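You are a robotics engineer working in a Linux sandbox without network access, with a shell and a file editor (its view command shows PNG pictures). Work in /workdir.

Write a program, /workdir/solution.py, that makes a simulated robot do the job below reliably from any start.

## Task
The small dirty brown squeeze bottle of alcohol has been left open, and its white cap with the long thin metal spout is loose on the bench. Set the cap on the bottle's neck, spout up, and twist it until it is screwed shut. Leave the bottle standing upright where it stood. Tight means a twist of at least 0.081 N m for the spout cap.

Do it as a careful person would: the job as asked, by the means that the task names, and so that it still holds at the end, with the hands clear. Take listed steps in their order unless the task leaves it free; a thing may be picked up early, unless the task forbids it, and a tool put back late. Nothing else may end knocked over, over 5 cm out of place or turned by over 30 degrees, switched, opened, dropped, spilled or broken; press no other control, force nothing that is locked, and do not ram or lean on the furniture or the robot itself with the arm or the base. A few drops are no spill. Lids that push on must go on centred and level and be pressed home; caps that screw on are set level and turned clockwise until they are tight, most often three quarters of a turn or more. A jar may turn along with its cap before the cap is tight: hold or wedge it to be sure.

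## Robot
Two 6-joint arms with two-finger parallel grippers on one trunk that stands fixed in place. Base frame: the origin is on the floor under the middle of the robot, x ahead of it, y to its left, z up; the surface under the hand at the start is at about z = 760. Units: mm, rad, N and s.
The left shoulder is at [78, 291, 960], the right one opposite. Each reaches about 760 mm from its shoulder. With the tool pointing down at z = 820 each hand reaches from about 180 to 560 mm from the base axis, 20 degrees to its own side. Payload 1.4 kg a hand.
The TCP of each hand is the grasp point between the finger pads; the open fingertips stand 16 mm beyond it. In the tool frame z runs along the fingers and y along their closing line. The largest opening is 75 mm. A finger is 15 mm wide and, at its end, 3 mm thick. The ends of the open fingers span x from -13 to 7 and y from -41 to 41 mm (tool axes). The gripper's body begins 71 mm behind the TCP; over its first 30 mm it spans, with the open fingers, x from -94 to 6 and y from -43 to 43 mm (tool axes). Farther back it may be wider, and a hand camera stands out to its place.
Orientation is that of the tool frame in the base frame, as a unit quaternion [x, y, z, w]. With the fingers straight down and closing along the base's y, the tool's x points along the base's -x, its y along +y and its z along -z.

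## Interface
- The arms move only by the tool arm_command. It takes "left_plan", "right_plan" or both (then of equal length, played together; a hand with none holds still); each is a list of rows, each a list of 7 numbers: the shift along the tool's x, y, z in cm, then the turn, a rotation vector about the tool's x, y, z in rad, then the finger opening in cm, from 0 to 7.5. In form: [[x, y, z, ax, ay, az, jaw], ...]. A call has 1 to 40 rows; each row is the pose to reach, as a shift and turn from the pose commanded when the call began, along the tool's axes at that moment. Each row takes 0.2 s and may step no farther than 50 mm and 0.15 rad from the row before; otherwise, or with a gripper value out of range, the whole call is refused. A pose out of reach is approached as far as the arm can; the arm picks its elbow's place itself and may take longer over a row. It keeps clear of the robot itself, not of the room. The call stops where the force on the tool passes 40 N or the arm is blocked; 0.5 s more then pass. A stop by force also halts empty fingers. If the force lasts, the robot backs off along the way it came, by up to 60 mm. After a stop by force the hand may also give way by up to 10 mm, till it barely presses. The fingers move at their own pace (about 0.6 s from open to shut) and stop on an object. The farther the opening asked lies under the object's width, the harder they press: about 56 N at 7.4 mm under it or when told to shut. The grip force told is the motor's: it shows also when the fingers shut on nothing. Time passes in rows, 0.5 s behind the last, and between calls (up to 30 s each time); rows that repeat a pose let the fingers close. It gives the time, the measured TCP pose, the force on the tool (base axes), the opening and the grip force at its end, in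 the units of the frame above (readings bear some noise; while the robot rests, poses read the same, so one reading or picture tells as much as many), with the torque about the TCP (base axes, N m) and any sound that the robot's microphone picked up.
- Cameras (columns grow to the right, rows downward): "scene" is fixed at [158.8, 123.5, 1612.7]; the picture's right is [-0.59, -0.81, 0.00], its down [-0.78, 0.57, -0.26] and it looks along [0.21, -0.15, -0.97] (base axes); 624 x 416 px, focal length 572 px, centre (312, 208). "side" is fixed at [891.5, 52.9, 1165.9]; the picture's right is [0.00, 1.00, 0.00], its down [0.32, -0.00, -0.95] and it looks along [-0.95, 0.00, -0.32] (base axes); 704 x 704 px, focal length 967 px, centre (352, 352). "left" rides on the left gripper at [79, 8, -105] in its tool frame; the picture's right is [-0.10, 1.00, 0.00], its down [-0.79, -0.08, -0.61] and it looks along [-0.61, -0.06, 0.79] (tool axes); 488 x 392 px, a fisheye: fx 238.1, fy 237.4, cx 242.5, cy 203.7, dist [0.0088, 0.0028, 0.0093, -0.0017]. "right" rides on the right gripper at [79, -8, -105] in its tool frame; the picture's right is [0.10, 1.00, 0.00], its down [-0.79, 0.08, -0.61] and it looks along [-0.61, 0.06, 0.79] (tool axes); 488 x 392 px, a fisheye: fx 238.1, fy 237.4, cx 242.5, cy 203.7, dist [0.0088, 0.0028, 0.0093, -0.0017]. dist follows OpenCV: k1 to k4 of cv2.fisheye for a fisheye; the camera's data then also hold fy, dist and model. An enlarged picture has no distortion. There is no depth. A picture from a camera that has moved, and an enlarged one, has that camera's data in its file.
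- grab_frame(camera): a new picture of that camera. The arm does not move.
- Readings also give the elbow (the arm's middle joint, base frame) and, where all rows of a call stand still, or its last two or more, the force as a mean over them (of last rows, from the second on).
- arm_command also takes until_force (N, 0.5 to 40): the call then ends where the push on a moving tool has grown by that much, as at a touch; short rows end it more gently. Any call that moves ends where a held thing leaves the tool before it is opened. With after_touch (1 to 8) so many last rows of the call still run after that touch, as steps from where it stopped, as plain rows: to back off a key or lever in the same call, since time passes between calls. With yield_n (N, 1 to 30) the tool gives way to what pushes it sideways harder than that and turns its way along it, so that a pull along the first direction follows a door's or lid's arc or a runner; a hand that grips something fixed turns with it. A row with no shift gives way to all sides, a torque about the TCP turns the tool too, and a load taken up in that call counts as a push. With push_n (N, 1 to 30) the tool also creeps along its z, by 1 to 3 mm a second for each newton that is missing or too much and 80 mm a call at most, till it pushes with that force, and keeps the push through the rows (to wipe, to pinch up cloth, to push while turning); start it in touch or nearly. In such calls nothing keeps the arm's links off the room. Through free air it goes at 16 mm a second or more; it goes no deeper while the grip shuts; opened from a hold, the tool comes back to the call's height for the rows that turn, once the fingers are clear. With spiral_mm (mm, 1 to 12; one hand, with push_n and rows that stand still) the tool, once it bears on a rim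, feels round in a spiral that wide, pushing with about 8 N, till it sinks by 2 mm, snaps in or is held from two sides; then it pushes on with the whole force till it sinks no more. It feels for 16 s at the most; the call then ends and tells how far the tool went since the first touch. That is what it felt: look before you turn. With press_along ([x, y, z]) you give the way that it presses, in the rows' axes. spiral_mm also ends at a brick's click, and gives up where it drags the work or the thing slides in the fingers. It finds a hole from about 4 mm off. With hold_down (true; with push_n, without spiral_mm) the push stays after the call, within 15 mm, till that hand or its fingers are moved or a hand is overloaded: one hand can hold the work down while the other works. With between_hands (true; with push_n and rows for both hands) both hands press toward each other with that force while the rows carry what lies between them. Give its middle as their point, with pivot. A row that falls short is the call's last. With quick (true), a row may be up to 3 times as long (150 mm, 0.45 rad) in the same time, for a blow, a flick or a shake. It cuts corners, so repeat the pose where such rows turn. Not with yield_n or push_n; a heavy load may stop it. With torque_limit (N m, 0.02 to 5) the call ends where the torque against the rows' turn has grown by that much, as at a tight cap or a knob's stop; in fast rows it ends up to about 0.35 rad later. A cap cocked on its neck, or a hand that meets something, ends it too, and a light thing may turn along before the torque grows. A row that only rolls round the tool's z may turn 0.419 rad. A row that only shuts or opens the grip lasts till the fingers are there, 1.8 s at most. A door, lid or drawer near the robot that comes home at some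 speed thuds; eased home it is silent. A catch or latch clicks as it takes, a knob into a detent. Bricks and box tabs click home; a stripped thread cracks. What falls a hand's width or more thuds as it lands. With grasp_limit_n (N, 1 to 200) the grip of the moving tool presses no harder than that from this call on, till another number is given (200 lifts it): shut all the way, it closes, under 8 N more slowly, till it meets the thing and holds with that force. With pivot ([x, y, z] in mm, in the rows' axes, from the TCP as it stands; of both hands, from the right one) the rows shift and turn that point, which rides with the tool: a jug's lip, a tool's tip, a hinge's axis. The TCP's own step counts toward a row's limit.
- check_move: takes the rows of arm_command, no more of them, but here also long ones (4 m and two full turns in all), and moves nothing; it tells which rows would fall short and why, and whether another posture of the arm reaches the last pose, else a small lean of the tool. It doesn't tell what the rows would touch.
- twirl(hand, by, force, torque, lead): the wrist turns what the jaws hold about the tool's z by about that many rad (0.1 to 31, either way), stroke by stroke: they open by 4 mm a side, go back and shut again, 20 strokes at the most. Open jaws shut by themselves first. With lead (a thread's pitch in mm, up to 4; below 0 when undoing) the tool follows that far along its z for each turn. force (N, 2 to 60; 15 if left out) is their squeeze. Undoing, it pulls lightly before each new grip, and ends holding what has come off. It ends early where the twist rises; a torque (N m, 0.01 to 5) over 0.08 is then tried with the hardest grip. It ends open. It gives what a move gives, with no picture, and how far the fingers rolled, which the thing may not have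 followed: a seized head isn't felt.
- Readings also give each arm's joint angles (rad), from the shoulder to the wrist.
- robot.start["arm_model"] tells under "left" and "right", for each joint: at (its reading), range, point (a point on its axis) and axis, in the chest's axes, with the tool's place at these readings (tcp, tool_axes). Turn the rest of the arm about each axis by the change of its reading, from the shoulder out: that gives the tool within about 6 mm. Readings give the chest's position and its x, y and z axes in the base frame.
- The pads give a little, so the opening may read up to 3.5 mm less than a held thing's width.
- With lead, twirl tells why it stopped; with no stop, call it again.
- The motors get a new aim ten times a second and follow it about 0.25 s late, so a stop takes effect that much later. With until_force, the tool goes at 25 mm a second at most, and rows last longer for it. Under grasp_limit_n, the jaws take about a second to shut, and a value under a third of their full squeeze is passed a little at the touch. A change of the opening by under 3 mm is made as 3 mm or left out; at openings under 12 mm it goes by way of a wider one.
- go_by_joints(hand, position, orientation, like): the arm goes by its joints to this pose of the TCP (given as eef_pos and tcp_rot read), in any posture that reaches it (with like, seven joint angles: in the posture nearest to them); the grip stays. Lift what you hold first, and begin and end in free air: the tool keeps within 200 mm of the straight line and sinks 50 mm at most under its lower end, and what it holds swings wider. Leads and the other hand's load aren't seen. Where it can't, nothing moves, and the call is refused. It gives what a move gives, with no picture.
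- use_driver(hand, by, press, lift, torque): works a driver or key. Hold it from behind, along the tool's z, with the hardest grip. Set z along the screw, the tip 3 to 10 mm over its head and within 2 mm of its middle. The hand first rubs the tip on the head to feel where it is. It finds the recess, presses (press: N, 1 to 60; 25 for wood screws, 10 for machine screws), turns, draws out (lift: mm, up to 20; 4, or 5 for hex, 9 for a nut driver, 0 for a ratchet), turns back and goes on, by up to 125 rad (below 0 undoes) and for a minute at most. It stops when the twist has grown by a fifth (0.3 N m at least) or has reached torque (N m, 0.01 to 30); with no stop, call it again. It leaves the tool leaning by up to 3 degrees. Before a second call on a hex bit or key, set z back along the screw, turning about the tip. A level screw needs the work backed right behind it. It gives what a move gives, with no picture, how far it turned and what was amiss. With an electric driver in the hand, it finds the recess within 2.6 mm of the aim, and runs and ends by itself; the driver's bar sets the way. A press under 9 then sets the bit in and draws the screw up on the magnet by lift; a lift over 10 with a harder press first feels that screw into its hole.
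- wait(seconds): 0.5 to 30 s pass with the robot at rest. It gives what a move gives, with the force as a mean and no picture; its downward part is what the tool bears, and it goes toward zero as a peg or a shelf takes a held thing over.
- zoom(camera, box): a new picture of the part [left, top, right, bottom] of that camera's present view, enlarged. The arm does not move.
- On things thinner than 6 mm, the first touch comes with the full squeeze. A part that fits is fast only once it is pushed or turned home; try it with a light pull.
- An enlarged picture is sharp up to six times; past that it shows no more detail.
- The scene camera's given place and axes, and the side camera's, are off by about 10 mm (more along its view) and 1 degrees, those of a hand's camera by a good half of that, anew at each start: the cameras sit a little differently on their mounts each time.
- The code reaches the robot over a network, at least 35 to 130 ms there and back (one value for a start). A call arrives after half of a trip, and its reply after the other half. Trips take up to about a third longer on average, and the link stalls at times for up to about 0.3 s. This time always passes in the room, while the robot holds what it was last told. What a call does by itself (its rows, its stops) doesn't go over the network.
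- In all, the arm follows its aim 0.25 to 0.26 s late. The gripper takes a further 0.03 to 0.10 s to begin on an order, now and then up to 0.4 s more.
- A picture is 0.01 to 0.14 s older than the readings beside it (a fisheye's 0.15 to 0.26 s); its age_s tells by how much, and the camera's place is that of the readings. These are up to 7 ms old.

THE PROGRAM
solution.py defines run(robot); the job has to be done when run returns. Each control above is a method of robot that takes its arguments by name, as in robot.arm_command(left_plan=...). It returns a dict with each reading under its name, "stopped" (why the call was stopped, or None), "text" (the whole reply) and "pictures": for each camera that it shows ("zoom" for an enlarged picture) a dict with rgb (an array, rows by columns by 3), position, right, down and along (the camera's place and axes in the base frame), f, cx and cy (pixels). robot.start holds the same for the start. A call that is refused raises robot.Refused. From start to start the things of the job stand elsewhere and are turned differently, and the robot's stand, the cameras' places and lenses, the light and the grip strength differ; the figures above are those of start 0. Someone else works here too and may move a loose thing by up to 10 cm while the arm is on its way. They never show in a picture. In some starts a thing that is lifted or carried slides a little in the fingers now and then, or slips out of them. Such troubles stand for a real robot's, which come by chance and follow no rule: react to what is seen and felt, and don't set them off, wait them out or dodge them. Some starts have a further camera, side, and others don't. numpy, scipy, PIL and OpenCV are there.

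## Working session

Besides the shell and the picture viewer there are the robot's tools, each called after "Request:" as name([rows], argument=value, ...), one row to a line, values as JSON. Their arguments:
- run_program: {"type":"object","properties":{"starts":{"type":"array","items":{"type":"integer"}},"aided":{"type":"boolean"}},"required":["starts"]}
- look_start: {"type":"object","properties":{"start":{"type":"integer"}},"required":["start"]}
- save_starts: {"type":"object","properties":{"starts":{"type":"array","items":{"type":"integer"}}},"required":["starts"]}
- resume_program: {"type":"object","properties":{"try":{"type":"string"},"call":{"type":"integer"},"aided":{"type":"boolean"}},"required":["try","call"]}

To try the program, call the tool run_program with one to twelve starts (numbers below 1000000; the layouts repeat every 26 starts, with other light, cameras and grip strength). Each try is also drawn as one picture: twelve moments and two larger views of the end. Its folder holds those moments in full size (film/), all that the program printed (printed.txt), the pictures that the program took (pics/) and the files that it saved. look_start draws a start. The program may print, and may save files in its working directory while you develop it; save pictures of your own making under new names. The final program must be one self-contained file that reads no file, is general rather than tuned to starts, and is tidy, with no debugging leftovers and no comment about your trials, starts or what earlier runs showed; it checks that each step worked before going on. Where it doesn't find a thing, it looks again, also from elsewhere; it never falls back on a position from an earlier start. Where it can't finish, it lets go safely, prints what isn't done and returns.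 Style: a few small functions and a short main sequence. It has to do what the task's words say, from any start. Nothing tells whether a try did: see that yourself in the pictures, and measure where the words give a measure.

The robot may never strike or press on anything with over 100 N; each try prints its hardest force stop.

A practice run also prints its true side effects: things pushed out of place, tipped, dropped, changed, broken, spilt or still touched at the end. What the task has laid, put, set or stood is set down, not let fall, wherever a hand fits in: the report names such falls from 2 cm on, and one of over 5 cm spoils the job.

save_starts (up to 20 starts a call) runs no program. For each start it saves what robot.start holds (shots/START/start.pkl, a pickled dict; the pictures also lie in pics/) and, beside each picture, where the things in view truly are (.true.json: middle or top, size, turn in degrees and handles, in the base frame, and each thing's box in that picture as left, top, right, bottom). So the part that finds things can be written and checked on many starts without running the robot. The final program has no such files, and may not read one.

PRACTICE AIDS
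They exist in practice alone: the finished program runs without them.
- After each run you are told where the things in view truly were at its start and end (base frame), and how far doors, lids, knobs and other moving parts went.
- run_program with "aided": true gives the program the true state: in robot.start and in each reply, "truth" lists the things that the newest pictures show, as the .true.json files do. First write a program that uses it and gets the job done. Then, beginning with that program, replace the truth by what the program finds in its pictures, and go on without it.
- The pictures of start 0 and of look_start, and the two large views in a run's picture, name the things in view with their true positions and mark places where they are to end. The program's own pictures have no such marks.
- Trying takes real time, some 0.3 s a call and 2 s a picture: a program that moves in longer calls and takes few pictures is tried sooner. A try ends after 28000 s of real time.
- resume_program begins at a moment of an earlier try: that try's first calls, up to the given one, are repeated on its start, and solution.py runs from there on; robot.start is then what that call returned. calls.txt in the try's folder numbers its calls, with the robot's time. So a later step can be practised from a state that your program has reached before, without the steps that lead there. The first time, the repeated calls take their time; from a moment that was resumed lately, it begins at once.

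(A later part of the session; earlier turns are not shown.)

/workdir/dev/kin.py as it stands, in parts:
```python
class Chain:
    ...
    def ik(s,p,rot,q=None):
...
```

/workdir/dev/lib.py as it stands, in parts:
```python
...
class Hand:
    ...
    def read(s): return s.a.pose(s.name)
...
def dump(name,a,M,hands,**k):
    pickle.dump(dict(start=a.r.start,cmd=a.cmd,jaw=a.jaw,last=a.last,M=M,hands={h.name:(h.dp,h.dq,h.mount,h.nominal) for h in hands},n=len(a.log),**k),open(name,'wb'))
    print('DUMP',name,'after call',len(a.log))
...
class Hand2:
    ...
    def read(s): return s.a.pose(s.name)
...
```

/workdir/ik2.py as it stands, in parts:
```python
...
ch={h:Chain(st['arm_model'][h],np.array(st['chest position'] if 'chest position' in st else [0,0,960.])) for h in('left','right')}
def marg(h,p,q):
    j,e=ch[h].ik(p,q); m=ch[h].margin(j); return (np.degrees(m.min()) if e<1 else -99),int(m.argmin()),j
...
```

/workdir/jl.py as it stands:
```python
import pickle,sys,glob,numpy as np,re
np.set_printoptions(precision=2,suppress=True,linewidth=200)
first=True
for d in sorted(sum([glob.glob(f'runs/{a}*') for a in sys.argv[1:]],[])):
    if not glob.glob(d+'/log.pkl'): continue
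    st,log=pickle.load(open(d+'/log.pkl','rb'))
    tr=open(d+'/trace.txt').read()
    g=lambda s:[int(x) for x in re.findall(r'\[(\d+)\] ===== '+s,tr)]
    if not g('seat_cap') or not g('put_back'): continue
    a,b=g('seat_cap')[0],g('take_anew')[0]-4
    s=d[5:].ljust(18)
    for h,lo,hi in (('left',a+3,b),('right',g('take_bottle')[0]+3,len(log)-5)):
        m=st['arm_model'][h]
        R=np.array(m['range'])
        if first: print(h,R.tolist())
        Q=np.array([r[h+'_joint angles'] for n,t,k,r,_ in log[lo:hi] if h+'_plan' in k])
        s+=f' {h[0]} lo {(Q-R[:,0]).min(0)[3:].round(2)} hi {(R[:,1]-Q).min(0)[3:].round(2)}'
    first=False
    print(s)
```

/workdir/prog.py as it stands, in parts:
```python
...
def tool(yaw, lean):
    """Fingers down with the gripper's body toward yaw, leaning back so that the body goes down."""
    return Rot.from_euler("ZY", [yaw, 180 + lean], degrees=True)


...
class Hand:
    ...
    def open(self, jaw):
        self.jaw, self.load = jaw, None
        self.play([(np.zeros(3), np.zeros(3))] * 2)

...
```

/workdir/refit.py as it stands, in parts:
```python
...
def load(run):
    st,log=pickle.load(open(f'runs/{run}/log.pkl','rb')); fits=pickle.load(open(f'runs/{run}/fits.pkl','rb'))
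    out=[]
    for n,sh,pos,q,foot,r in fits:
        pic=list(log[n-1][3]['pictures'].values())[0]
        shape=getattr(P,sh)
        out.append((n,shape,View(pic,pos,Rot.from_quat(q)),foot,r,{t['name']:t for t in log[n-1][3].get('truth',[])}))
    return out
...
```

Request:
run_program(starts=[2083,2084], aided=true)

```text
start 2083: the program ran to its end; ended at 546 s after 436 calls; force stops 0; side effects: none; picture: runs/061_start2083/film.png
truly, at the start (base frame, mm): alcohol squeeze bottle middle [464.0, -64.0, 802.0], turned -161.0 degrees; bottle side middle [451.0, -69.0, 797.0], slid to -0.0 (shut 0.0, open 5.0); spout cap middle [410.0, -40.0, 782.0], turned 90.0 degrees; three-wing screwdriver middle [597.0, 72.0, 822.0], turned 90.0 degrees; flat screwdriver middle [597.0, 48.0, 822.0], turned 90.0 degrees; star screwdriver middle [597.0, 24.0, 822.0], turned 90.0 degrees; screwdriver rack middle [595.0, 35.0, 794.0], turned 90.0 degrees; customer phone middle [632.0, -158.0, 764.0], turned 88.0 degrees; bottle cap middle [660.0, 165.0, 872.0], turned 30.0 degrees; customer phone middle [635.0, -245.0, 764.0], turned 92.0 degrees; replacement battery middle [635.0, -70.0, 762.0], turned 93.0 degrees; alcohol refill bottle middle [660.0, 165.0, 817.0], turned 30.0 degrees
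truly, at the end (base frame, mm): alcohol squeeze bottle middle [466.0, -65.0, 802.0], turned 168.0 degrees; spout cap middle [466.0, -65.0, 867.0], turned 140.0 degrees; bottle side middle [452.0, -62.0, 797.0], slid to -0.0 (shut 0.0, open 5.0); soldering iron middle [605.0, 333.0, 798.0], turned 90.0 degrees; iron rest middle [605.0, 360.0, 781.0], turned 90.0 degrees; bit case lid middle [632.0, -365.0, 780.0], turned to -0.0 degrees (shut 0.0, open 110.0); bit case middle [630.0, -365.0, 769.0], turned 90.0 degrees; solder reel middle [610.0, -470.0, 774.0], turned 110.0 degrees; customer phone middle [635.0, -245.0, 764.0], turned 92.0 degrees; soldering iron cord middle [604.0, 542.0, 764.0]; bottle cap middle [690.0, 245.0, 892.0], turned 30.0 degrees; bottle cap middle [660.0, 165.0, 872.0], turned 30.0 degrees; three-wing screwdriver middle [597.0, 72.0, 822.0], turned 90.0 degrees
truly, parts that move: bottle side slides from 0 (shut) to 5 (open) mm: -0 at the start, -0 to 2.2 on the way, -0 at the end; bit case lid turns from 0 (shut) to 110 (open) degrees: -0 at the start, -0 to -0 on the way, -0 at the end
Trouble: the right hand does not get to its place.
Trouble: the right hand was stopped: stopped in row 13 (right hand): the arm was blocked; the commanded pose is now the measured one.
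Done: the cap is screwed tight and the bottle stands where it stood.

start 2084: the program ran to its end; ended at 539 s after 417 calls; force stops 0; side effects: none; picture: runs/061_start2084/film.png
truly, at the start (base frame, mm): alcohol squeeze bottle middle [519.0, -34.0, 802.0], turned 1.0 degrees; spout cap middle [410.0, 10.0, 782.0], turned 90.0 degrees; flat screwdriver middle [597.0, 98.0, 822.0], turned 90.0 degrees; star screwdriver middle [597.0, 74.0, 822.0], turned 90.0 degrees; three-wing screwdriver middle [597.0, 122.0, 822.0], turned 90.0 degrees; screwdriver rack middle [595.0, 85.0, 794.0], turned 90.0 degrees; customer phone middle [632.0, -108.0, 764.0], turned 88.0 degrees; customer phone middle [635.0, -195.0, 764.0], turned 92.0 degrees; replacement battery middle [635.0, -20.0, 762.0], turned 93.0 degrees; bit case lid middle [632.0, -315.0, 780.0], turned to -0.0 degrees (shut 0.0, open 110.0); bottle cap middle [660.0, 215.0, 872.0], turned 30.0 degrees; bit case middle [630.0, -315.0, 769.0], turned 90.0 degrees
truly, at the end (base frame, mm): alcohol squeeze bottle middle [511.0, -39.0, 802.0], turned -2.0 degrees; solder reel middle [610.0, -420.0, 774.0], turned 110.0 degrees; bit case lid middle [632.0, -315.0, 780.0], turned to -0.0 degrees (shut 0.0, open 110.0); spout cap middle [511.0, -39.0, 867.0], turned 170.0 degrees; soldering iron middle [605.0, 383.0, 798.0], turned 90.0 degrees; bit case middle [630.0, -315.0, 769.0], turned 90.0 degrees; iron rest middle [605.0, 410.0, 781.0], turned 90.0 degrees; three-wing screwdriver middle [597.0, 122.0, 822.0], turned 90.0 degrees; bottle side middle [525.0, -39.0, 797.0], slid to -0.0 (shut 0.0, open 5.0); bottle cap middle [660.0, 215.0, 872.0], turned 30.0 degrees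; customer phone middle [635.0, -195.0, 764.0], turned 92.0 degrees; flat screwdriver middle [597.0, 98.0, 822.0], turned 90.0 degrees; bottle cap middle [690.0, 295.0, 892.0], turned 30.0 degrees
truly, parts that move: bit case lid turns from 0 (shut) to 110 (open) degrees: -0 at the start, -0 to -0 on the way, -0 at the end; bottle side slides from 0 (shut) to 5 (open) mm: -0 at the start, -0 to 1.9 on the way, -0 at the end
Trouble: the bottle is not where it was expected.
Trouble: the right hand does not get clear.
Trouble: the right hand does not get clear.
Done: the cap is screwed tight and the bottle stands where it stood.
```

```bash
cd /workdir && cp prog.py solution.py; grep -n -B14 -A3 "FAILED" runs/061_start2083/trace.txt | cut -c1-200; echo; grep -n -B8 -A2 "FAILED" runs/061_start2084/trace.txt | cut -c1-200; cat ik2.py
```

```text
162-[243]    ! ['stopped in row 14 (left hand): the torque grew by the amount asked; the commanded pose is now the measured one'] | cap 402,92,844 y147 t0 bot 402,92,760 y175 t0 s1.6
163-[243] twist True tip [ 2.7 -3.2 -5.4] Tz 0.12 | cap 402,92,844 y147 t0 bot 402,92,760 y175 t0 s1.6
164-[247] fit RAISED_CAP [390.9  77.1 839.7] d=[ 3.9 -2.2 -0.6] s=0.64 | cap 402,92,844 y148 t0 bot 402,92,760 y175 t0 s1.5
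165-[247] fit RAISED_CAP [390.9  77.1 839.7] d=[ 3.9 -2.2 -0.6] s=0.64 | cap 402,92,844 y148 t0 bot 402,92,760 y175 t0 s1.5
166-[251] settle l n=4 e=[-0.7  0.2 -1.1]
167-[252] grip l 18.0 37.6 | cap 403,92,844 y148 t0 bot 403,92,760 y176 t0 s1.5
168-[253]    ! ['stopped in row 6 (left hand): the torque grew by the amount asked; the commanded pose is now the measured one'] | cap 404,91,844 y147 t1 bot 403,92,760 y175 t1 s1.6
169-[253] twist True tip [ 0.7  0.2 -4. ] Tz 0.13 | cap 404,91,844 y147 t1 bot 403,92,760 y175 t1 s1.6
170-[259] ===== take_anew | cap 404,92,844 y147 t0 bot 403,92,760 y175 t0 s1.5
171-[260] look r True dp [-28.9 -15.4  -6.5] dq [ 1.4 -8.3  1.4]
172-[263] lower r n=3 e=[ 0.1  0.1 -1.6] F=[-2.6 -1.3  2.9] | cap 403,92,844 y147 t1 bot 403,92,760 y175 t1 s1.5
173-[266] look r True dp [-28.9 -14.7  -6.2] dq [ 1.4 -8.4  1.3]
174-[267] fit CAPPED_BOTTLE [395.8  72.8 756.8] d=[ 2.1 -0.8 -1.7] s=0.45 | cap 405,92,844 y151 t0 bot 405,92,760 y178 t0 s-0.0
175-[267] fit CAPPED_BOTTLE [395.8  72.8 756.8] d=[ 2.1 -0.8 -1.7] s=0.45 | cap 405,92,844 y151 t0 bot 405,92,760 y178 t0 s-0.0
176:[277] FAILED the right hand does not get to its place | cap 405,92,844 y151 t0 bot 405,92,760 y178 t0 s-0.0
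177-[277] ===== let_go | cap 405,92,844 y151 t0 bot 405,92,760 y178 t0 s-0.0
178-[281]    ! ['right hand out of reach, approached as far as the arm can: row 6 (row 6: joint 4 at its end (1 is at the shoulder); short by 8.0 m'] | cap 405,92,844 y151 t0 bot 405,92,760 y178 t0 s-
179-[282]    ! ['right hand out of reach, approached as far as the arm can: row 2 (row 2: joint 4 at its end (1 is at the shoulder); short by 14.0 '] | cap 405,92,844 y151 t0 bot 405,92,760 y178 t0 s-
180-[283]    ! ['right hand out of reach, approached as far as the arm can: row 2 (row 2: joint 4 at its end (1 is at the shoulder); short by 14.0 '] | cap 405,92,844 y151 t0 bot 405,92,760 y178 t0 s-
181:[283] FAILED the right hand does not get clear | cap 405,92,844 y151 t0 bot 405,92,760 y178 t0 s-0.0
182-[283] ===== survey | cap 405,92,844 y151 t0 bot 405,92,760 y178 t0 s-0.0
183-[285]    ! ['right hand out of reach, approached as far as the arm can: row 2 (row 2: joint 4 at its end (1 is at the shoulder); short by 9.0 m'] | cap 405,92,844 y151 t0 bot 405,92,760 y178 t0 s-
184-[286]    ! ['right hand out of reach, approached as far as the arm can: row 2 (row 2: joint 4 at its end (1 is at the shoulder); short by 12.0 '] | cap 405,92,844 y151 t0 bot 405,92,760 y178 t0 s-
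185-[287]    ! ['right hand out of reach, approached as far as the arm can: row 12 (row 12: joint 4 at its end (1 is at the shoulder); short by 21.', 'stopped in row 13 (right hand): the arm was block
186:[287] FAILED the right hand was stopped: stopped in row 13 (right hand): the arm was blocked; the commanded pose is now the measured one | cap 405,92,844 y151 t0 bot 405,92,760 y178 t0 s-0.0
187-[287] ===== let_go | cap 405,92,844 y151 t0 bot 405,92,760 y178 t0 s-0.0
188-[291] ===== survey | cap 405,92,844 y151 t0 bot 405,92,760 y178 t0 s-0.0
189-[296] fit Fingertips [-8.  -4.9  0. ] 0.77

39-[37] fit BOTTLE [371.4 189.6 760. ] d=[-12.1   4.1   0. ] s=0.40 | cap 392,172,774 y111 t1 bot 519,-34,760 y1 t0
40-[37] find bottle [506.4 -34.  760. ]
41-[39] look r True dp [-18.5   0.8  -9.9] dq [-1.  -2.2 -2.9]
42-[40] fit BOTTLE [506.4 -33.8 755.1] d=[-0.   0.2 -4.9] s=0.50 | cap 392,172,774 y111 t1 bot 519,-34,760 y1 t0
43-[40] fit BOTTLE [506.4 -33.8 754.8] d=[-0.   0.3 -5.2] s=0.50 | cap 392,172,774 y111 t1 bot 519,-34,760 y1 t0
44-[42] look r True dp [-12.2   1.9   7. ] dq [-0.3 -4.8 -2.9]
45-[43] fit BOTTLE [518.5 -29.4 762.9] d=[12.1  4.4  7.9] s=0.32 | cap 392,173,774 y111 t1 bot 519,-34,760 y1 t0
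46-[43] fit BOTTLE [515.4 -31.2 754.6] d=[ 9.   2.6 -0.4] s=0.20 | cap 392,173,774 y111 t1 bot 519,-34,760 y1 t0
47:[43] FAILED the bottle is not where it was expected | cap 392,173,774 y111 t1 bot 519,-34,760 y1 t0
48-[43] ===== let_go | cap 392,173,774 y111 t1 bot 519,-34,760 y1 t0
49-[44] carry l n=1 e=[-0.5  0.3  5.8] | cap 390,173,777 y111 t1 bot 519,-34,760 y1 t0
50-[45] look l True dp [-6.7 -0.4 -2.6] dq [-0.1 -0.7 -2.5]
51-[59] lower l n=14 e=[ 0.5 -0.9 -1.3] F=[-4.  -1.   2.9] | cap 388,177,760 y111 t1 bot 519,-34,760 y1 t0
52-[66]    ! ['right hand out of reach, approached as far as the arm can: row 6 (row 6: joint 4 at its end (1 is at the shoulder); short by 14.0 '] | cap 387,176,760 y111 t0 bot 519,-34,760 y1 t0
53-[67]    ! ['right hand out of reach, approached as far as the arm can: row 2 (row 2: joint 4 at its end (1 is at the shoulder); short by 11.0 '] | cap 387,176,760 y111 t0 bot 519,-34,760 y1 t0
54-[68]    ! ['stopped in row 14 (right hand): the arm was blocked; the commanded pose is now the measured one'] | cap 387,176,760 y111 t0 bot 519,-34,760 y1 t0
55:[68] FAILED the right hand was stopped: stopped in row 14 (right hand): the arm was blocked; the commanded pose is now the measured one | cap 387,176,760 y111 t0 bot 519,-34,760 y1 t0
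56-[68] ===== survey | cap 387,176,760 y111 t0 bot 519,-34,760 y1 t0
57-[73] fit Fingertips [ 3.4  8.9 -7.7] 0.76
--
208-[282] grip r 33.1 11.1 | cap 399,90,844 y173 t0 bot 399,90,760 y1 t0 s1.5
209-[282] ===== put_back | cap 399,90,844 y173 t0 bot 399,90,760 y1 t0 s1.5
210-[288] carry r n=6 e=[-0.4 -1.7 -1. ] | cap 511,-36,850 y152 t1 bot 512,-36,766 y-20 t1 s1.3
211-[289] look r True dp [-24.1   1.5  -7.1] dq [-1.  -2.  -2.5]
212-[305] lower r n=16 e=[-0.   1.8  4.7] F=[-11.9  -0.3   6.7] | cap 515,-36,844 y152 t1 bot 515,-35,760 y-20 t1 s1.3
213-[308]    ! ['right hand out of reach, approached as far as the arm can: row 7 (row 7: joint 4 at its end (1 is at the shoulder); short by 15.0 '] | cap 514,-33,844 y157 t0 bot 514,-33,760 y-15 t0 
214-[309]    ! ['right hand out of reach, approached as far as the arm can: row 3 (row 3: joint 4 at its end (1 is at the shoulder); short by 13.0 '] | cap 514,-33,844 y157 t0 bot 514,-33,760 y-15 t0 
215-[310]    ! ['right hand out of reach, approached as far as the arm can: row 2 (row 2: joint 4 at its end (1 is at the shoulder); short by 12.0 '] | cap 514,-33,844 y157 t0 bot 514,-33,760 y-15 t0 
216:[310] FAILED the right hand does not get clear | cap 514,-33,844 y157 t0 bot 514,-33,760 y-15 t0 s-0.0
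217-[310] ===== let_go | cap 514,-33,844 y157 t0 bot 514,-33,760 y-15 t0 s-0.0
218-[315]    ! ['stopped in row 14 (right hand): the arm was blocked; the commanded pose is now the measured one'] | cap 514,-33,844 y157 t0 bot 514,-33,760 y-15 t0 s-0.0
219:[315] FAILED the right hand was stopped: stopped in row 14 (right hand): the arm was blocked; the commanded pose is now the measured one | cap 514,-33,844 y157 t0 bot 514,-33,760 y-15 t0 s-0.0
220-[315] ===== survey | cap 514,-33,844 y157 t0 bot 514,-33,760 y-15 t0 s-0.0
221-[320] fit Fingertips [ 3.8  8.9 -8.2] 0.76
--
248-[338] fit CAPPED_BOTTLE [501.1 -32.3 755.7] d=[-0.5 -0.1  1.1] s=0.42 | cap 514,-33,844 y157 t0 bot 514,-33,760 y-15 t0 s-0.0
249-[346] settle r n=8 e=[0.7 0.  1.5]
250-[348] grip r 33.1 11.9 | cap 515,-33,844 y155 t0 bot 515,-33,760 y-17 t0 s1.6
251-[348] ===== put_back | cap 515,-33,844 y155 t0 bot 515,-33,760 y-17 t0 s1.6
252-[350] carry r n=2 e=[4.6 0.7 6.6] | cap 520,-32,862 y155 t2 bot 522,-33,777 y-17 t2 s1.6
253-[351] look r True dp [-21.4   1.1   0. ] dq [-0.6 -3.  -2.7]
254-[371] lower r n=20 e=[1.  1.3 7.6] F=[-0.6 -0.7  3.6] | cap 515,-33,844 y152 t3 bot 518,-31,760 y-20 t3 s1.4
255-[375]    ! ['right hand out of reach, approached as far as the arm can: row 1 (row 1: joint 4 at its end (1 is at the shoulder); short by 11.0 '] | cap 513,-29,844 y163 t0 bot 513,-29,760 y-9 t0 s
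256:[376] FAILED the right hand does not get clear | cap 513,-29,844 y163 t0 bot 513,-29,760 y-9 t0 s-0.0
257-[376] ===== let_go | cap 513,-29,844 y163 t0 bot 513,-29,760 y-9 t0 s-0.0
258-[380] ===== survey | cap 513,-29,844 y163 t0 bot 513,-29,760 y-9 t0 s-0.0
import numpy as np,cv2,pickle
from scipy.spatial.transform import Rotation as Rot
exec(open('dev/kin.py').read())
import prog as P
np.set_printoptions(precision=2,suppress=True,linewidth=200)
st=pickle.load(open('shots/0/start.pkl','rb'))
ch={h:Chain(st['arm_model'][h],np.array(st['chest position'] if 'chest position' in st else [0,0,960.])) for h in('left','right')}
def marg(h,p,q):
    j,e=ch[h].ik(p,q); m=ch[h].margin(j); return (np.degrees(m.min()) if e<1 else -99),int(m.argmin()),j
if __name__=='__main__':
    print(ch['left'].range, st['arm_model']['left']['range'])
    for lean in (20,25,32):
      for spot in ((380,10),(410,10),(440,10),(380,60),(410,60),(380,100),(350,60)):
        row=[]
        for yaw in range(15,111,8):
            q=P.tool(yaw,lean); p=np.array([*spot,843.])-q.apply(P.TIP)
            m,k,_=marg('left',p,q); row.append(f'{m:4.0f}/{k}')
        b=np.degrees(np.arctan2(spot[1]-291,spot[0]-78))
        print(lean,spot,f'b+107={b+107:.0f}',' '.join(row))
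    print('   yaw',list(range(15,111,8)))
```

```bash
cd /workdir && cat dev/kin.py; python3 jl.py 058 059 061 | cut -c1-220; cat > ik4.py <<'E'
from ik2 import *
import sys
print(ch['right'].range)
sh=np.array([78,-291.])
def table(yaw,lean,pt,h):
    print('yaw',yaw,'lean',lean,'pt',pt,'h',h)
    for x in (380,430,480,530):
        row=[]
        for y in range(-230,121,50):
            b=np.degrees(np.arctan2(y-sh[1],x-sh[0]))
            q=P.tool(b+yaw,lean); p=np.array([x,y,760.+h])-q.apply(pt)
            m,k,_=marg('right',p,q); row.append(f'{m:4.0f}/{k}')
        print(' ',x,' '.join(row))
print(list(range(-230,121,50)))
for h in (55,105,165):
    table(-112,48,[3.3,0,3.7],h); table(-109,51,[3.3,0,-5],h)
E
python3 ik4.py
```

```text
class Chain:
    def __init__(s,m,chest):
        k=[i for i,r in enumerate(m['range']) if r[1]>r[0]]; s.k=k
        s.at=np.array(m['at'])[k]; s.range=np.array(m['range'])[k]
        s.point=np.array(m['point'])[k]+chest; s.axis=np.array(m['axis'])[k]
        s.axis/=np.linalg.norm(s.axis,axis=1)[:,None]
        s.tcp=np.array(m['tcp'])+chest; s.rot=Rot.from_matrix(np.array(m['tool_axes']).T)
    def fk(s,q,links=False):
        Rm=np.eye(3); t=np.zeros(3); J=[]
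        for p,a,d in zip(s.point,s.axis,q-s.at):
            J.append((Rm@p+t,Rm@a))
            r=cv2.Rodrigues(a*d)[0]
            t=t+Rm@(p-r@p); Rm=Rm@r
        P=Rm@s.tcp+t
        Jm=np.array([[*np.cross(a,P-p),*a] for p,a in J]).T
        if links: return J
        return P,Rot.from_matrix(Rm)*s.rot,Jm
    def ik(s,p,rot,q=None):
        q=s.at.copy() if q is None else q.copy()
        W=np.array([1,1,1,200,200,200.])
        for i in range(60):
            P,Q,J=s.fk(q)
            e=np.r_[p-P,(rot*Q.inv()).as_rotvec()]*W
            if np.linalg.norm(e)<0.01: break
            J=J*W[:,None]
            d=np.linalg.solve(J.T@J+30*np.eye(6),J.T@e)
            q=q+d*min(1,0.3/np.abs(d).max())
        return q,np.linalg.norm(e)
    def margin(s,q): return np.minimum(q-s.range[:,0],s.range[:,1]-q)
left [[-2.58309, 3.01942], [-1.53589, 2.05949], [0.0, 0.0], [0.03491, 3.05433], [-1.53589, 1.53589], [0.03491, 3.10669], [-2.05949, 2.05949]]
right [[-2.58309, 3.01942], [-1.53589, 2.05949], [0.0, 0.0], [0.03491, 3.05433], [-1.53589, 1.53589], [0.03491, 3.10669], [-2.05949, 2.05949]]
058_start18        l lo [1.17 2.32 1.11 3.19] hi [1.3  0.22 1.92 0.37] r lo [1.2  2.13 0.55 3.7 ] hi [1.33 0.7  2.42 0.38]
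058_start39        l lo [1.2  2.29 1.1  3.2 ] hi [1.3  0.28 1.93 0.36] r lo [1.05 2.23 0.58 3.7 ] hi [1.68 0.62 2.43 0.39]
058_start55        l lo [1.44 2.12 1.08 3.27] hi [1.1  0.46 1.94 0.26] r lo [0.72 2.42 0.54 3.64] hi [1.75 0.35 2.43 0.41]
058_start555019    l lo [1.02 2.43 1.07 3.18] hi [1.41 0.11 1.97 0.37] r lo [1.28 1.99 0.62 3.65] hi [1.23 0.82 2.39 0.34]
058_start81        l lo [1.44 2.12 1.09 3.27] hi [1.08 0.44 1.94 0.26] r lo [0.56 2.53 0.55 3.56] hi [1.86 0.21 2.42 0.49]
058_start94        l lo [1.1  2.35 1.12 3.21] hi [1.34 0.16 1.91 0.35] r lo [1.38 2.01 0.62 3.62] hi [1.36 0.86 2.39 0.44]
059_start1049      l lo [1.33 2.21 1.07 3.2 ] hi [1.19 0.35 1.95 0.33] r lo [1.24 2.   0.57 3.71] hi [1.28 0.8  2.43 0.35]
059_start24        l lo [1.34 2.22 1.11 3.25] hi [1.17 0.35 1.92 0.28] r lo [1.14 2.14 0.57 3.43] hi [1.16 0.66 2.41 0.47]
059_start38        l lo [1.29 2.28 1.09 3.21] hi [1.23 0.29 1.94 0.35] r lo [1.16 2.25 0.58 3.64] hi [1.67 0.64 2.44 0.46]
059_start46        l lo [1.33 2.16 1.06 3.29] hi [1.17 0.38 1.98 0.24] r lo [1.16 2.14 0.57 3.58] hi [1.35 0.68 2.41 0.43]
059_start49        l lo [1.11 2.38 1.07 3.23] hi [1.35 0.17 1.98 0.31] r lo [1.31 2.02 0.61 3.61] hi [1.27 0.81 2.39 0.39]
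059_start60        l lo [1.39 2.27 1.08 3.25] hi [1.17 0.34 1.96 0.3 ] r lo [1.21 2.13 0.63 3.65] hi [1.34 0.68 2.37 0.38]
059_start61        l lo [1.35 2.17 1.06 3.24] hi [1.16 0.38 1.94 0.3 ] r lo [1.1  2.19 0.58 3.56] hi [1.42 0.63 2.43 0.47]
059_start63        l lo [1.21 2.28 1.11 3.24] hi [1.28 0.28 1.93 0.32] r lo [1.18 2.1  0.58 3.56] hi [1.44 0.76 2.4  0.45]
059_start7         l lo [1.23 2.26 1.08 3.28] hi [1.27 0.29 1.96 0.26] r lo [1.25 2.08 0.65 3.63] hi [1.42 0.74 2.36 0.43]
059_start9         l lo [1.34 2.21 1.06 3.21] hi [1.18 0.36 1.95 0.33] r lo [1.18 2.09 0.51 3.62] hi [1.35 0.69 2.43 0.42]
059_start92        l lo [1.19 2.29 1.04 3.18] hi [1.28 0.25 1.98 0.36] r lo [1.24 2.12 0.56 3.61] hi [1.4  0.75 2.45 0.41]
059_start99        l lo [1.26 2.3  1.09 3.24] hi [1.23 0.25 1.95 0.3 ] r lo [1.32 1.99 0.6  3.58] hi [1.22 0.83 2.41 0.42]
061_start2083      l lo [1.39 2.17 1.07 3.17] hi [1.12 0.39 1.92 0.38] r lo [0.26 2.4  0.55 2.78] hi [ 1.2  -0.04  1.47  0.44]
061_start2084      l lo [1.32 2.24 1.09 3.25] hi [1.19 0.32 1.95 0.28] r lo [0.27 2.58 0.55 2.75] hi [ 1.1  -0.04  1.48  0.51]
[[-2.58  3.02]
 [-1.54  2.06]
 [ 0.03  3.05]
 [-1.54  1.54]
 [ 0.03  3.11]
 [-2.06  2.06]]
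[-230, -180, -130, -80, -30, 20, 70, 120]
yaw -112 lean 48 pt [3.3, 0, 3.7] h 55
  380   37/5   35/5   34/5   32/5   29/5   27/5   25/5   23/5
  430   31/5   30/5   29/5   28/5   26/5   24/5   22/5   21/5
  480   26/5   26/5   25/5   24/5   23/5   22/5   20/5  -99/2
  530   23/5   23/5   22/5   21/5   21/5   20/5  -99/2  -99/5
yaw -109 lean 51 pt [3.3, 0, -5] h 55
  380   38/4   38/4   37/4   36/5   33/5   31/5   29/5   27/5
  430   35/5   34/5   33/5   32/5   30/5   28/5   26/5   25/5
  480   30/5   30/5   29/5   28/5   27/5   26/5   24/5  -99/2
  530   27/5   27/5   26/5   25/5   24/5   21/3  -99/2  -99/5
yaw -112 lean 48 pt [3.3, 0, 3.7] h 105
  380   37/5   35/5   34/5   32/5   29/5   27/5   25/5   23/5
  430   31/5   30/5   29/5   28/5   26/5   24/5   22/5   21/5
  480   26/5   26/5   25/5   24/5   23/5   22/5   20/5  -99/5
  530   23/5   23/5   22/5   21/5   21/5   20/5  -99/5  -99/5
yaw -109 lean 51 pt [3.3, 0, -5] h 105
  380   38/4   38/4   37/4   36/5   33/5   31/5   29/5   27/5
  430   35/5   34/5   33/5   32/5   30/5   28/5   26/5   18/3
  480   30/5   30/5   29/5   28/5   27/5   26/5   19/3  -99/3
  530   27/5   27/5   26/5   25/5   24/5   11/3  -99/5  -99/5
yaw -112 lean 48 pt [3.3, 0, 3.7] h 165
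  380   37/5   35/5   34/5   32/5   29/5   27/5   25/5   23/5
  430   31/5   30/5   29/5   28/5   26/5   24/5   22/5   13/3
  480   26/5   26/5   25/5   24/5   23/5   22/5   14/3  -99/3
  530   23/5   23/5   22/5   21/5   21/5    6/3  -99/3  -99/3
yaw -109 lean 51 pt [3.3, 0, -5] h 165
  380   37/3   36/3   36/3   35/3   33/3   31/3   26/3   19/3
  430   35/5   34/5   33/5   32/5   30/5   27/3   21/3  -99/3
  480   30/5   30/5   29/5   28/5   26/3   20/3  -99/3  -99/3
  530   27/5   27/5   26/5   24/3   17/3  -99/3  -99/3  -99/3
```

```bash
cd /workdir && cat > jd.py <<'E'
import pickle,sys,numpy as np
np.set_printoptions(precision=2,suppress=True,linewidth=220)
d=sys.argv[1]; a,b=int(sys.argv[2]),int(sys.argv[3]); h=sys.argv[4] if len(sys.argv)>4 else 'right'
st,log=pickle.load(open(f'runs/{d}/log.pkl','rb'))
for i in range(a,b):
    n,t,k,r,_=log[i]
    if h+'_plan' in k:
        print(i+1,len(k[h+'_plan']),np.array(k[h+'_plan'][-1]),np.array(r[h+'_eef_pos']).round(1),np.array(r[h+'_joint angles'])[[0,1,3,4,5,6]],np.array(r[h+'_contact_force']).round(0))
E
python3 jd.py 061_start2083 258 292; grep "look r" runs/061_start2083/trace.txt; echo; python3 jd.py 061_start2084 282 320;  grep "look r" runs/061_start2084/trace.txt
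```

```text
261 1 [-0.18  0.04  0.09  0.    0.    0.    3.2 ] [421.4  90.9 812.8] [0.52 1.35 0.75 1.15 0.63 1.61] [-0. -0.  1.]
262 1 [-0.18  0.04  0.09  0.    0.    0.    3.2 ] [421.6  91.  812.8] [0.52 1.35 0.75 1.15 0.63 1.61] [-2. -1.  3.]
263 1 [-0.19  0.02  0.08  0.    0.    0.    3.2 ] [422.2  90.6 812.6] [0.52 1.35 0.74 1.15 0.63 1.61] [-3. -1.  3.]
264 2 [ 0.34 -0.03 -0.21  0.    0.    0.    3.2 ] [422.4  90.3 813. ] [0.52 1.35 0.74 1.15 0.62 1.61] [6. 2. 0.]
265 2 [0.  0.  0.  0.  0.  0.  7.5] [422.1  90.7 811.3] [0.52 1.34 0.76 1.13 0.62 1.61] [-0.  0.  1.]
268 1 [-0.05  0.06 -0.2   0.01 -0.    0.01  7.5 ] [423.1  90.7 810. ] [0.52 1.38 0.69 1.19 0.63 1.6 ] [ 7.  2. -1.]
269 1 [ 0.06 -0.02 -0.23  0.   -0.   -0.    7.5 ] [421.5  89.  807.7] [0.52 1.42 0.61 1.26 0.63 1.58] [ 7.  3. -1.]
270 1 [ 0.24  0.15 -0.31 -0.02 -0.   -0.01  7.5 ] [420.2  87.8 808.7] [0.51 1.37 0.71 1.19 0.63 1.58] [-0. -0. -2.]
271 1 [ 0.19  0.3  -0.23 -0.   -0.    0.    7.5 ] [428.1  91.6 819. ] [0.51 1.4  0.62 1.23 0.63 1.58] [6. 2. 0.]
272 1 [-0.41 -0.41  0.32  0.01 -0.    0.01  7.5 ] [421.7  87.3 810.4] [0.51 1.35 0.74 1.17 0.63 1.59] [-7. -2.  1.]
273 1 [ 0.15  0.22 -0.07  0.    0.    0.    7.5 ] [426.4  90.4 815.8] [0.51 1.39 0.64 1.23 0.63 1.59] [-0.  0.  1.]
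274 1 [-0.21 -0.23  0.18  0.    0.    0.    7.5 ] [422.5  88.5 811.9] [0.52 1.39 0.67 1.22 0.63 1.59] [-8. -3.  2.]
275 1 [ 0.02  0.11 -0.04 -0.01  0.   -0.01  7.5 ] [422.2  87.5 808.1] [0.51 1.37 0.71 1.18 0.63 1.59] [-6. -2.  1.]
276 1 [ 0.29  0.17 -0.18  0.    0.   -0.    7.5 ] [426.9  90.7 814.1] [0.51 1.41 0.61 1.24 0.63 1.59] [ 8.  4. -1.]
277 1 [-0.1  -0.28  0.09 -0.    0.    0.    7.5 ] [421.4  87.5 806.9] [0.51 1.38 0.7  1.19 0.63 1.59] [-1.  0. -1.]
280 2 [0.  0.  0.  0.  0.  0.  7.5] [421.   87.1 806.9] [0.51 1.38 0.7  1.19 0.63 1.59] [-4. -2. -1.]
281 9 [10.45 -0.11 -8.48  0.    0.    0.    7.5 ] [429.5  88.9 879.8] [0.51 1.44 0.29 1.57 0.63 1.59] [ 2.  3. -3.]
282 5 [ 4.79 -0.25 -3.87  0.    0.    0.    7.5 ] [429.7  87.4 887. ] [0.5  1.4  0.35 1.55 0.63 1.59] [ 6.  3. -4.]
283 4 [ 4.23 -0.19 -3.41  0.    0.    0.    7.5 ] [436.5  90.9 929.6] [0.5  1.3  0.38 1.52 0.63 1.6 ] [-1. -1.  3.]
285 2 [ 1.33  0.07 -1.07  0.    0.    0.    7.5 ] [432.9  88.3 919.7] [0.5  1.33 0.36 1.56 0.63 1.61] [ 5.  3. -0.]
286 2 [ 1.69  0.01 -1.36  0.    0.    0.    7.5 ] [433.1  89.  932.9] [0.5  1.26 0.44 1.51 0.62 1.62] [-7. -4. -1.]
287 15 [-13.75 -32.65 -26.6   -0.19  -0.89   0.48   7.5 ] [ 318.9 -217.1  987.4] [0.02 0.14 1.71 1.49 1.37 1.5 ] [-4.  0. -4.]
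290 2 [0.  0.  0.  0.  0.  0.  7.5] [ 315.6 -217.4  988.5] [0.02 0.14 1.71 1.5  1.37 1.5 ] [-4.  0. -3.]
291 4 [-10.31  -4.35  -1.35  -0.06  -0.22   0.11   7.5 ] [ 286.3 -324.8  992.1] [-0.26 -0.03  1.81  1.48  1.62  1.34] [0. 0. 0.]
[10] look r True dp [-14.8   2.5  -2.6] dq [ 1.8 -6.8  1.6]
[42] look r True dp [-25.8 -16.3  -4.7] dq [-1.7 -8.3  1.8]
[45] look r True dp [-27.9 -15.5  -3.9] dq [-1.5 -8.4  1.6]
[51] look r True dp [-28.4 -13.5  -3.1] dq [-1.  -8.5  1.8]
[62] look r True dp [-26.8 -14.4  -6.4] dq [ 1.  -8.6  1.2]
[75] look r True dp [-26.4 -14.3  -5.9] dq [ 1.2 -8.5  1.1]
[84] look r True dp [-27.7 -15.3  -6.7] dq [ 1.4 -8.4  1.4]
[215] look r True dp [-28.5 -14.8  -6.2] dq [ 1.4 -8.5  1.2]
[221] look r True dp [-29.1 -14.2  -6.2] dq [ 1.3 -8.4  1.4]
[231] look r True dp [-28.1 -15.7  -6.7] dq [ 1.4 -8.3  1.3]
[260] look r True dp [-28.9 -15.4  -6.5] dq [ 1.4 -8.3  1.4]
[266] look r True dp [-28.9 -14.7  -6.2] dq [ 1.4 -8.4  1.3]
[301] look r True dp [-13.4  -0.3  -7.3] dq [ 1.7 -7.2  1.9]
[305] look r True dp [-20.9 -11.3  -4.5] dq [ 1.2 -9.1  1.2]
[308] look r True dp [-27.4 -15.   -7.9] dq [ 1.1 -8.   1.3]
[315] look r True dp [-30.7 -14.2  -6.1] dq [ 1.7 -8.5  1.5]
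[328] look r True dp [-35.6 -17.  -12.2] dq [ 0.6 -7.3  1.4]
[341] look r True dp [-31.9 -15.3  -6.7] dq [ 1.4 -8.4  1.5]
[346] look r True dp [-31.4 -15.5  -6.8] dq [ 1.3 -8.3  1.6]
[394] look r True dp [-29.8 -16.2  -6.2] dq [ 1.3 -8.4  1.2]
[400] look r True dp [-28.6 -15.7  -6. ] dq [ 1.2 -8.4  1.2]
[418] look r True dp [-27.4 -13.6  -3.5] dq [-1.1 -8.4  1.9]

283 3 [ 1.24 -0.   -1.01  0.    0.    0.    3.2 ] [404.6  89.  817.3] [0.54 1.32 0.78 1.18 0.66 1.46] [11.  4. -4.]
284 6 [-2.01  0.83 -3.4  -0.07  0.    0.05  3.2 ] [432.1  63.7 823.4] [0.47 1.31 0.77 1.2  0.66 1.46] [ 0.  1. -2.]
285 6 [-2.33  1.04 -3.09 -0.07  0.    0.05  3.2 ] [461.4  35.3 824.6] [0.39 1.29 0.79 1.16 0.67 1.48] [10.  1. -2.]
286 6 [-2.36  1.28 -2.97 -0.06  0.    0.05  3.2 ] [489.4   7.1 825.9] [0.32 1.31 0.74 1.18 0.67 1.49] [-6. -1.  0.]
287 6 [-2.4   1.43 -2.86 -0.06  0.01  0.05  3.2 ] [516.9 -22.3 825.1] [0.25 1.34 0.69 1.19 0.66 1.51] [12.  2. -4.]
288 2 [-0.77  0.3  -0.98 -0.02  0.    0.02  3.2 ] [522.5 -35.3 824.4] [0.22 1.34 0.69 1.19 0.66 1.51] [-4. -0.  0.]
290 1 [-0.14  0.52  0.14  0.    0.    0.    3.2 ] [527.  -34.2 822.4] [0.22 1.4  0.57 1.26 0.66 1.51] [ 4.  1. -0.]
291 1 [-0.15  0.23  0.13  0.    0.    0.    3.2 ] [529.2 -33.3 819.6] [0.22 1.44 0.51 1.29 0.66 1.51] [ 3.  0. -0.]
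292 1 [-0.16  0.08  0.11  0.    0.    0.    3.2 ] [531.8 -32.6 818.8] [0.22 1.46 0.47 1.29 0.66 1.51] [ 8.  0. -0.]
293 1 [-0.18 -0.15  0.1   0.    0.    0.    3.2 ] [530.4 -32.3 819. ] [0.22 1.44 0.53 1.26 0.65 1.51] [-7. -1.  1.]
294 1 [-0.23 -0.06  0.03  0.    0.    0.    3.2 ] [530.3 -32.9 819.7] [0.22 1.43 0.54 1.25 0.65 1.51] [-7. -0.  0.]
295 1 [-0.21 -0.07  0.06  0.    0.    0.    3.2 ] [529.3 -33.4 818.7] [0.22 1.41 0.57 1.23 0.65 1.51] [-4. -0.  1.]
296 1 [-0.2  -0.    0.07  0.    0.    0.    3.2 ] [530.4 -33.4 819.2] [0.22 1.42 0.55 1.24 0.65 1.51] [7. 1. 0.]
297 1 [-0.19 -0.09  0.08  0.    0.    0.    3.2 ] [529.9 -33.5 818.4] [0.22 1.42 0.56 1.24 0.65 1.51] [-4.  1.  2.]
298 1 [-0.19 -0.04  0.09  0.    0.    0.    3.2 ] [529.9 -33.7 818.4] [0.22 1.42 0.56 1.24 0.64 1.51] [-3. -0.  2.]
299 1 [-0.19 -0.05  0.09  0.    0.    0.    3.2 ] [529.1 -34.2 818.3] [0.21 1.41 0.58 1.23 0.64 1.5 ] [-6.  1.  2.]
300 1 [-0.18  0.01  0.1   0.    0.    0.    3.2 ] [529.  -34.3 818.4] [0.21 1.41 0.58 1.22 0.64 1.5 ] [2. 0. 2.]
301 1 [-0.18  0.01  0.09  0.    0.    0.    3.2 ] [529.8 -34.3 818.2] [0.21 1.43 0.56 1.23 0.63 1.5 ] [-3.  0.  4.]
302 1 [-0.19 -0.04  0.08  0.    0.    0.    3.2 ] [530.  -34.6 818.3] [0.21 1.43 0.56 1.24 0.62 1.5 ] [-4.  0.  3.]
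303 1 [-0.19 -0.05  0.08  0.    0.    0.    3.2 ] [529.5 -34.8 818.2] [0.21 1.42 0.58 1.22 0.62 1.5 ] [-5.  0.  3.]
304 1 [-0.19 -0.02  0.07  0.    0.    0.    3.2 ] [529.9 -34.8 818. ] [0.21 1.43 0.57 1.23 0.61 1.5 ] [-5.  0.  5.]
305 1 [-0.21 -0.04  0.06  0.    0.    0.    3.2 ] [529.5 -34.6 817.7] [0.21 1.42 0.58 1.22 0.61 1.5 ] [-12.  -0.   7.]
306 5 [ 1.71  0.33 -0.66  0.    0.    0.    3.2 ] [530.5 -32.7 818.4] [0.21 1.44 0.54 1.24 0.61 1.5 ] [3. 1. 0.]
307 2 [0.  0.  0.  0.  0.  0.  7.5] [529.  -34.5 812.8] [0.21 1.44 0.57 1.23 0.62 1.5 ] [-4.  0. -0.]
308 9 [10.3   0.   -7.79  0.    0.    0.    7.5 ] [527.3 -35.3 881.5] [0.21 1.43 0.3  1.54 0.64 1.51] [ 5.  2. -4.]
309 5 [ 4.78 -0.3  -3.69  0.    0.    0.    7.5 ] [529.3 -34.5 919. ] [0.21 1.35 0.31 1.55 0.64 1.52] [ 4.  1. -1.]
310 2 [ 1.82 -0.   -1.42  0.    0.    0.    7.5 ] [527.5 -35.  926. ] [0.21 1.31 0.36 1.54 0.64 1.53] [ 1. -0. -1.]
313 2 [0.  0.  0.  0.  0.  0.  7.5] [527.3 -35.1 926.1] [0.21 1.29 0.39 1.52 0.64 1.53] [-1. -1. -2.]
314 2 [ 1.26 -0.01 -0.98  0.    0.    0.    7.5 ] [526.2 -36.7 943.3] [0.21 1.24 0.42 1.53 0.64 1.54] [-10.  -1.  -0.]
315 14 [-12.71 -29.85 -22.42  -0.08  -0.9    0.17   7.5 ] [ 293.3 -349.7  976.9] [-0.39 -0.01  1.85  1.37  1.56  1.13] [-3.  1. -4.]
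317 1 [ 0.87 -1.52 -0.42 -0.02 -0.02  0.01  7.5 ] [ 280.8 -343.6  982.9] [-0.38 -0.1   1.91  1.36  1.56  1.15] [ 1. -0. -2.]
[10] look r True dp [-10.8  17.6  -8.8] dq [ 1.5 -4.  -4.1]
[39] look r True dp [-18.5   0.8  -9.9] dq [-1.  -2.2 -2.9]
[42] look r True dp [-12.2   1.9   7. ] dq [-0.3 -4.8 -2.9]
[78] look r True dp [ -9.8  16.8 -10.3] dq [ 1.2 -4.2 -4.3]
[105] look r True dp [-18.3   0.7  -8.2] dq [-1.3 -2.1 -2.7]
[108] look r True dp [-16.1   3.5   2.4] dq [-0.4 -4.1 -2.4]
[117] look r True dp [-31.   -0.2  -6.8] dq [-0.8 -1.9 -2.4]
[130] look r True dp [-17.6   0.5 -10. ] dq [-0.9 -2.3 -2.9]
[137] look r True dp [-16.1   1.6  -9.9] dq [-0.9 -2.1 -2.8]
[143] look r True dp [-15.9   1.4  -9.5] dq [-0.8 -2.2 -2.7]
[271] look r True dp [-16.9   1.7  -9.7] dq [-0.8 -2.  -2.6]
[277] look r True dp [-17.4   1.6  -9.5] dq [-0.8 -2.1 -2.6]
[289] look r True dp [-24.1   1.5  -7.1] dq [-1.  -2.  -2.5]
[325] look r True dp [-10.5  16.6  -9.6] dq [ 1.3 -4.1 -4.2]
[329] look r True dp [-19.1   0.2 -10.4] dq [-1.1 -2.  -2.8]
[332] look r True dp [-22.1   1.2  -7.8] dq [-0.9 -1.9 -2.6]
[337] look r True dp [-24.6   1.7  -6.7] dq [-0.9 -1.9 -2.5]
[351] look r True dp [-21.4   1.1   0. ] dq [-0.6 -3.  -2.7]
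[390] look r True dp [-10.   17.   -9.1] dq [ 1.3 -4.2 -4.2]
[394] look r True dp [-17.1   1.1  -8.9] dq [-0.9 -2.5 -2.8]
[397] look r True dp [-20.6   0.4  -5.4] dq [-0.8 -2.4 -2.7]
[402] look r True dp [-24.8   1.4  -6.3] dq [-0.8 -2.  -2.4]
[410] look r True dp [-19.1   1.8   0.2] dq [-0.6 -3.6 -2.4]
```

```bash
cd /workdir && cat > errs.py <<'E'
import re,glob,numpy as np,pickle
np.set_printoptions(precision=1,suppress=True,linewidth=200)
E={}
for d in sorted(glob.glob('runs/0[4-6]*')):
    try: tr=open(d+'/trace.txt').read()
    except: continue
    if '===== steady_bottle' not in tr or '===== take_cap' not in tr: continue
    def looks(h,txt): return [(np.array(a.split(),float),np.array(b.split(),float)) for a,b in re.findall(r'look %s True dp \[(.*?)\] dq \[(.*?)\]'%h,txt)]
    pre,post=tr.split('===== steady_bottle',1)
    r0=looks('r',pre); r1=looks('r',post); l1=looks('l',post)
    if r0 and r1 and l1: E[int(d.split('start')[1])]=(r0[0],r1[0],l1[0])
pickle.dump(E,open('errs.pkl','wb'))
A=np.array([np.r_[v[0][0],v[1][0],v[1][1],v[2][0],v[2][1]] for v in E.values()])
print(len(A)); print(A.mean(0)); print(A.std(0)); print(A.min(0)); print(A.max(0))
E
python3 errs.py
python3 - <<'E'
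import json,glob
P={}
for f in glob.glob('/workdir/shots/*/*scene*.true.json')+glob.glob('/workdir/shots/*/pics/*scene*.true.json'):
    s=int(f.split('/')[3]); T=json.load(open(f))
    T=T if isinstance(T,list) else T.get('things',T)
    for t in T:
        if t['name']=='alcohol squeeze bottle': P.setdefault(s%26,[]).append((s,[round(x) for x in t['centre'][:2]]))
import math
for k in sorted(P): print(k,P[k][:3],round(math.hypot(P[k][0][1][0]-78,P[k][0][1][1]+291)))
E
```

```text
23
[ 1.4 -0.4 -1.1 -0.5 -5.2 -2.6  0.2 -1.9  0.9  2.2  1.4 -2.3  0.8  0.5  0.2]
[ 8.9 16.1  4.  12.3 13.1  4.   1.4  3.8  1.4 10.4 12.2  4.7  1.2  2.6  1.7]
[-14.8 -26.2  -8.8 -27.7 -29.7  -9.5  -2.6  -9.1  -2.7 -17.9 -18.9 -10.7  -1.9  -4.8  -2.7]
[17.8 39.1  9.  27.5 23.8  8.5  3.8  4.   3.5 26.  26.8  6.7  3.2  5.   2.4]
0 [(26, [403, 17]), (0, [403, 17])] 448
1 [(27, [415, -72]), (1, [415, -72])] 402
2 [(2, [451, -61]), (28, [451, -61])] 438
3 [(3, [464, -64]), (29, [464, -64])] 448
4 [(30, [519, -34]), (4, [519, -34])] 510
5 [(5, [399, -44]), (31, [399, -44])] 405
6 [(6, [405, -62]), (32, [405, -62])] 399
7 [(33, [510, -193]), (137, [510, -193]), (189, [510, -193])] 443
8 [(8, [413, -67]), (34, [413, -67])] 403
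9 [(35, [445, -101]), (9, [445, -101])] 413
10 [(36, [459, -126]), (10, [459, -126])] 415
11 [(11, [441, -57]), (37, [441, -57])] 432
12 [(12, [418, 23]), (38, [418, 23])] 463
13 [(39, [482, -54]), (13, [482, -54])] 468
14 [(14, [433, -57])] 425
15 [(93, [464, -200]), (145, [464, -200]), (119, [464, -200])] 397
16 [(16, [445, -69])] 429
17 [(17, [412, -9]), (43, [412, -9])] 437
18 [(44, [497, -229]), (18, [497, -229])] 424
19 [(19, [426, -66]), (45, [426, -66])] 414
20 [(46, [436, -95]), (20, [436, -95])] 408
21 [(21, [378, -40]), (47, [378, -40])] 391
22 [(48, [423, -181]), (22, [423, -181])] 362
23 [(23, [448, -132]), (49, [448, -132])] 403
24 [(24, [404, -156]), (50, [404, -156])] 353
25 [(25, [389, -109])] 360
```

```bash
cd /workdir && cat > ik5.py <<'E'
from ik2 import *
sh=np.array([78,-291.]); pt=[3.3,0,-5]
def J(d,yaw,h,tw,lean=51,b=35):
    q=P.tool(b+yaw,lean); p=np.array([*(sh+d*np.array([np.cos(np.radians(b)),np.sin(np.radians(b))])),760.+h])-q.apply(pt)
    T=Rot.from_rotvec(np.radians(tw))
    j,e=ch['right'].ik(p,T.inv()*q,np.array([.4,1.2,1.,1.,.63,1.6]))
    return j if e<1 else j*np.nan
for tw in ((0,0,0),(1.4,-8.4,1.4),(0,4,-2)):
  print('twist',tw,' (elbow at 55 | j4 margin at 175 | j6 margin)')
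  for d in (360,420,460,490,520,550,580,610):
    row=[]
    for yaw in (-109,-113,-117,-121,-125,-130):
        a,b=J(d,yaw,55,tw),J(d,yaw,175,tw)
        row.append(f'{a[2]:4.2f}|{np.degrees(1.536-b[3]):3.0f}|{np.degrees(2.059-max(a[5],b[5])):3.0f}')
    print(' ',d,'   '.join(row))
E
python3 ik5.py
```

```text
twist (0, 0, 0)  (elbow at 55 | j4 margin at 175 | j6 margin)
  360 1.89| 33| 37   1.98| 39| 30   2.06| 46| 24   2.15| 53| 17   2.23| 59| 11   2.32| 67|  3
  420 1.61| 31| 31   1.71| 38| 25   1.81| 45| 18   1.90| 53| 12   1.98| 59|  5   2.08| 68| -3
  460 1.38| 27| 28   1.50| 35| 22   1.61| 43| 15   1.71| 51|  9   1.80| 58|  3   1.90| 66| -5
  490 1.17| 23| 26   1.31| 32| 20   1.43| 40| 14   1.54| 48|  7   1.64| 56|  1   1.75| 64| -7
  520 0.90| 15| 25   1.08| 26| 18   1.23| 36| 12   1.36| 45|  6   1.47| 52| -1   1.59| 61| -8
  550 0.32|nan| 23   0.76| 16| 17   0.98| 29| 10   1.14| 39|  4   1.27| 48| -2   1.40| 58| -9
  580  nan|nan|nan    nan|nan|nan   0.56|nan|  9   0.84| 31|  3   1.02| 42| -3   1.19| 52|-10
  610  nan|nan|nan    nan|nan|nan    nan|nan|nan    nan|nan|nan   0.64| 24| -4   0.91| 44|-11
twist (1.4, -8.4, 1.4)  (elbow at 55 | j4 margin at 175 | j6 margin)
  360 1.81| 25| 35   1.90| 31| 28   1.99| 38| 22   2.07| 44| 15   2.15| 50|  9   2.25| 58|  0
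  420 1.51| 22| 29   1.62| 29| 23   1.72| 36| 16   1.82| 43| 10   1.91| 50|  3   2.01| 58| -5
  460 1.26| 18| 26   1.39| 26| 20   1.51| 34| 13   1.62| 41|  7   1.71| 48|  0   1.82| 56| -8
  490 1.03| 12| 25   1.19| 22| 18   1.32| 30| 11   1.44| 38|  5   1.55| 46| -2   1.67| 54| -9
  520 0.68| -2| 23   0.92| 15| 16   1.10| 25| 10   1.24| 34|  3   1.37| 42| -3   1.50| 51|-11
  550  nan|nan|nan   0.44|nan| 15   0.79| 15|  8   0.99| 28|  2   1.14| 37| -5   1.30| 47|-12
  580  nan|nan|nan    nan|nan|nan    nan|nan|nan   0.60|nan|  0   0.85| 28| -6   1.06| 40|-13
  610  nan|nan|nan    nan|nan|nan    nan|nan|nan    nan|nan|nan    nan|nan|nan   0.71| 26|-14
twist (0, 4, -2)  (elbow at 55 | j4 margin at 175 | j6 margin)
  360 1.90| 34| 39   1.99| 41| 33   2.07| 47| 27   2.15| 54| 21   2.23| 61| 14   2.33| 69|  6
  420 1.62| 32| 34   1.72| 39| 28   1.81| 47| 22   1.90| 54| 15   1.99| 61|  9   2.09| 70|  1
  460 1.39| 28| 31   1.50| 36| 25   1.61| 44| 19   1.71| 52| 12   1.80| 59|  6   1.91| 68| -2
  490 1.18| 24| 29   1.32| 33| 23   1.44| 41| 17   1.55| 49| 11   1.65| 57|  4   1.76| 66| -3
  520 0.91| 17| 28   1.09| 28| 22   1.24| 37| 15   1.36| 46|  9   1.48| 54|  3   1.60| 63| -5
  550 0.40|nan| 26   0.78| 17| 20   0.98| 31| 14   1.14| 41|  8   1.27| 50|  2   1.41| 59| -6
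  580  nan|nan|nan    nan|nan|nan   0.58|nan| 13   0.85| 32|  6   1.03| 43|  0   1.20| 54| -7
  610  nan|nan|nan    nan|nan|nan    nan|nan|nan    nan|nan|nan   0.66| 27| -1   0.92| 46| -8
```

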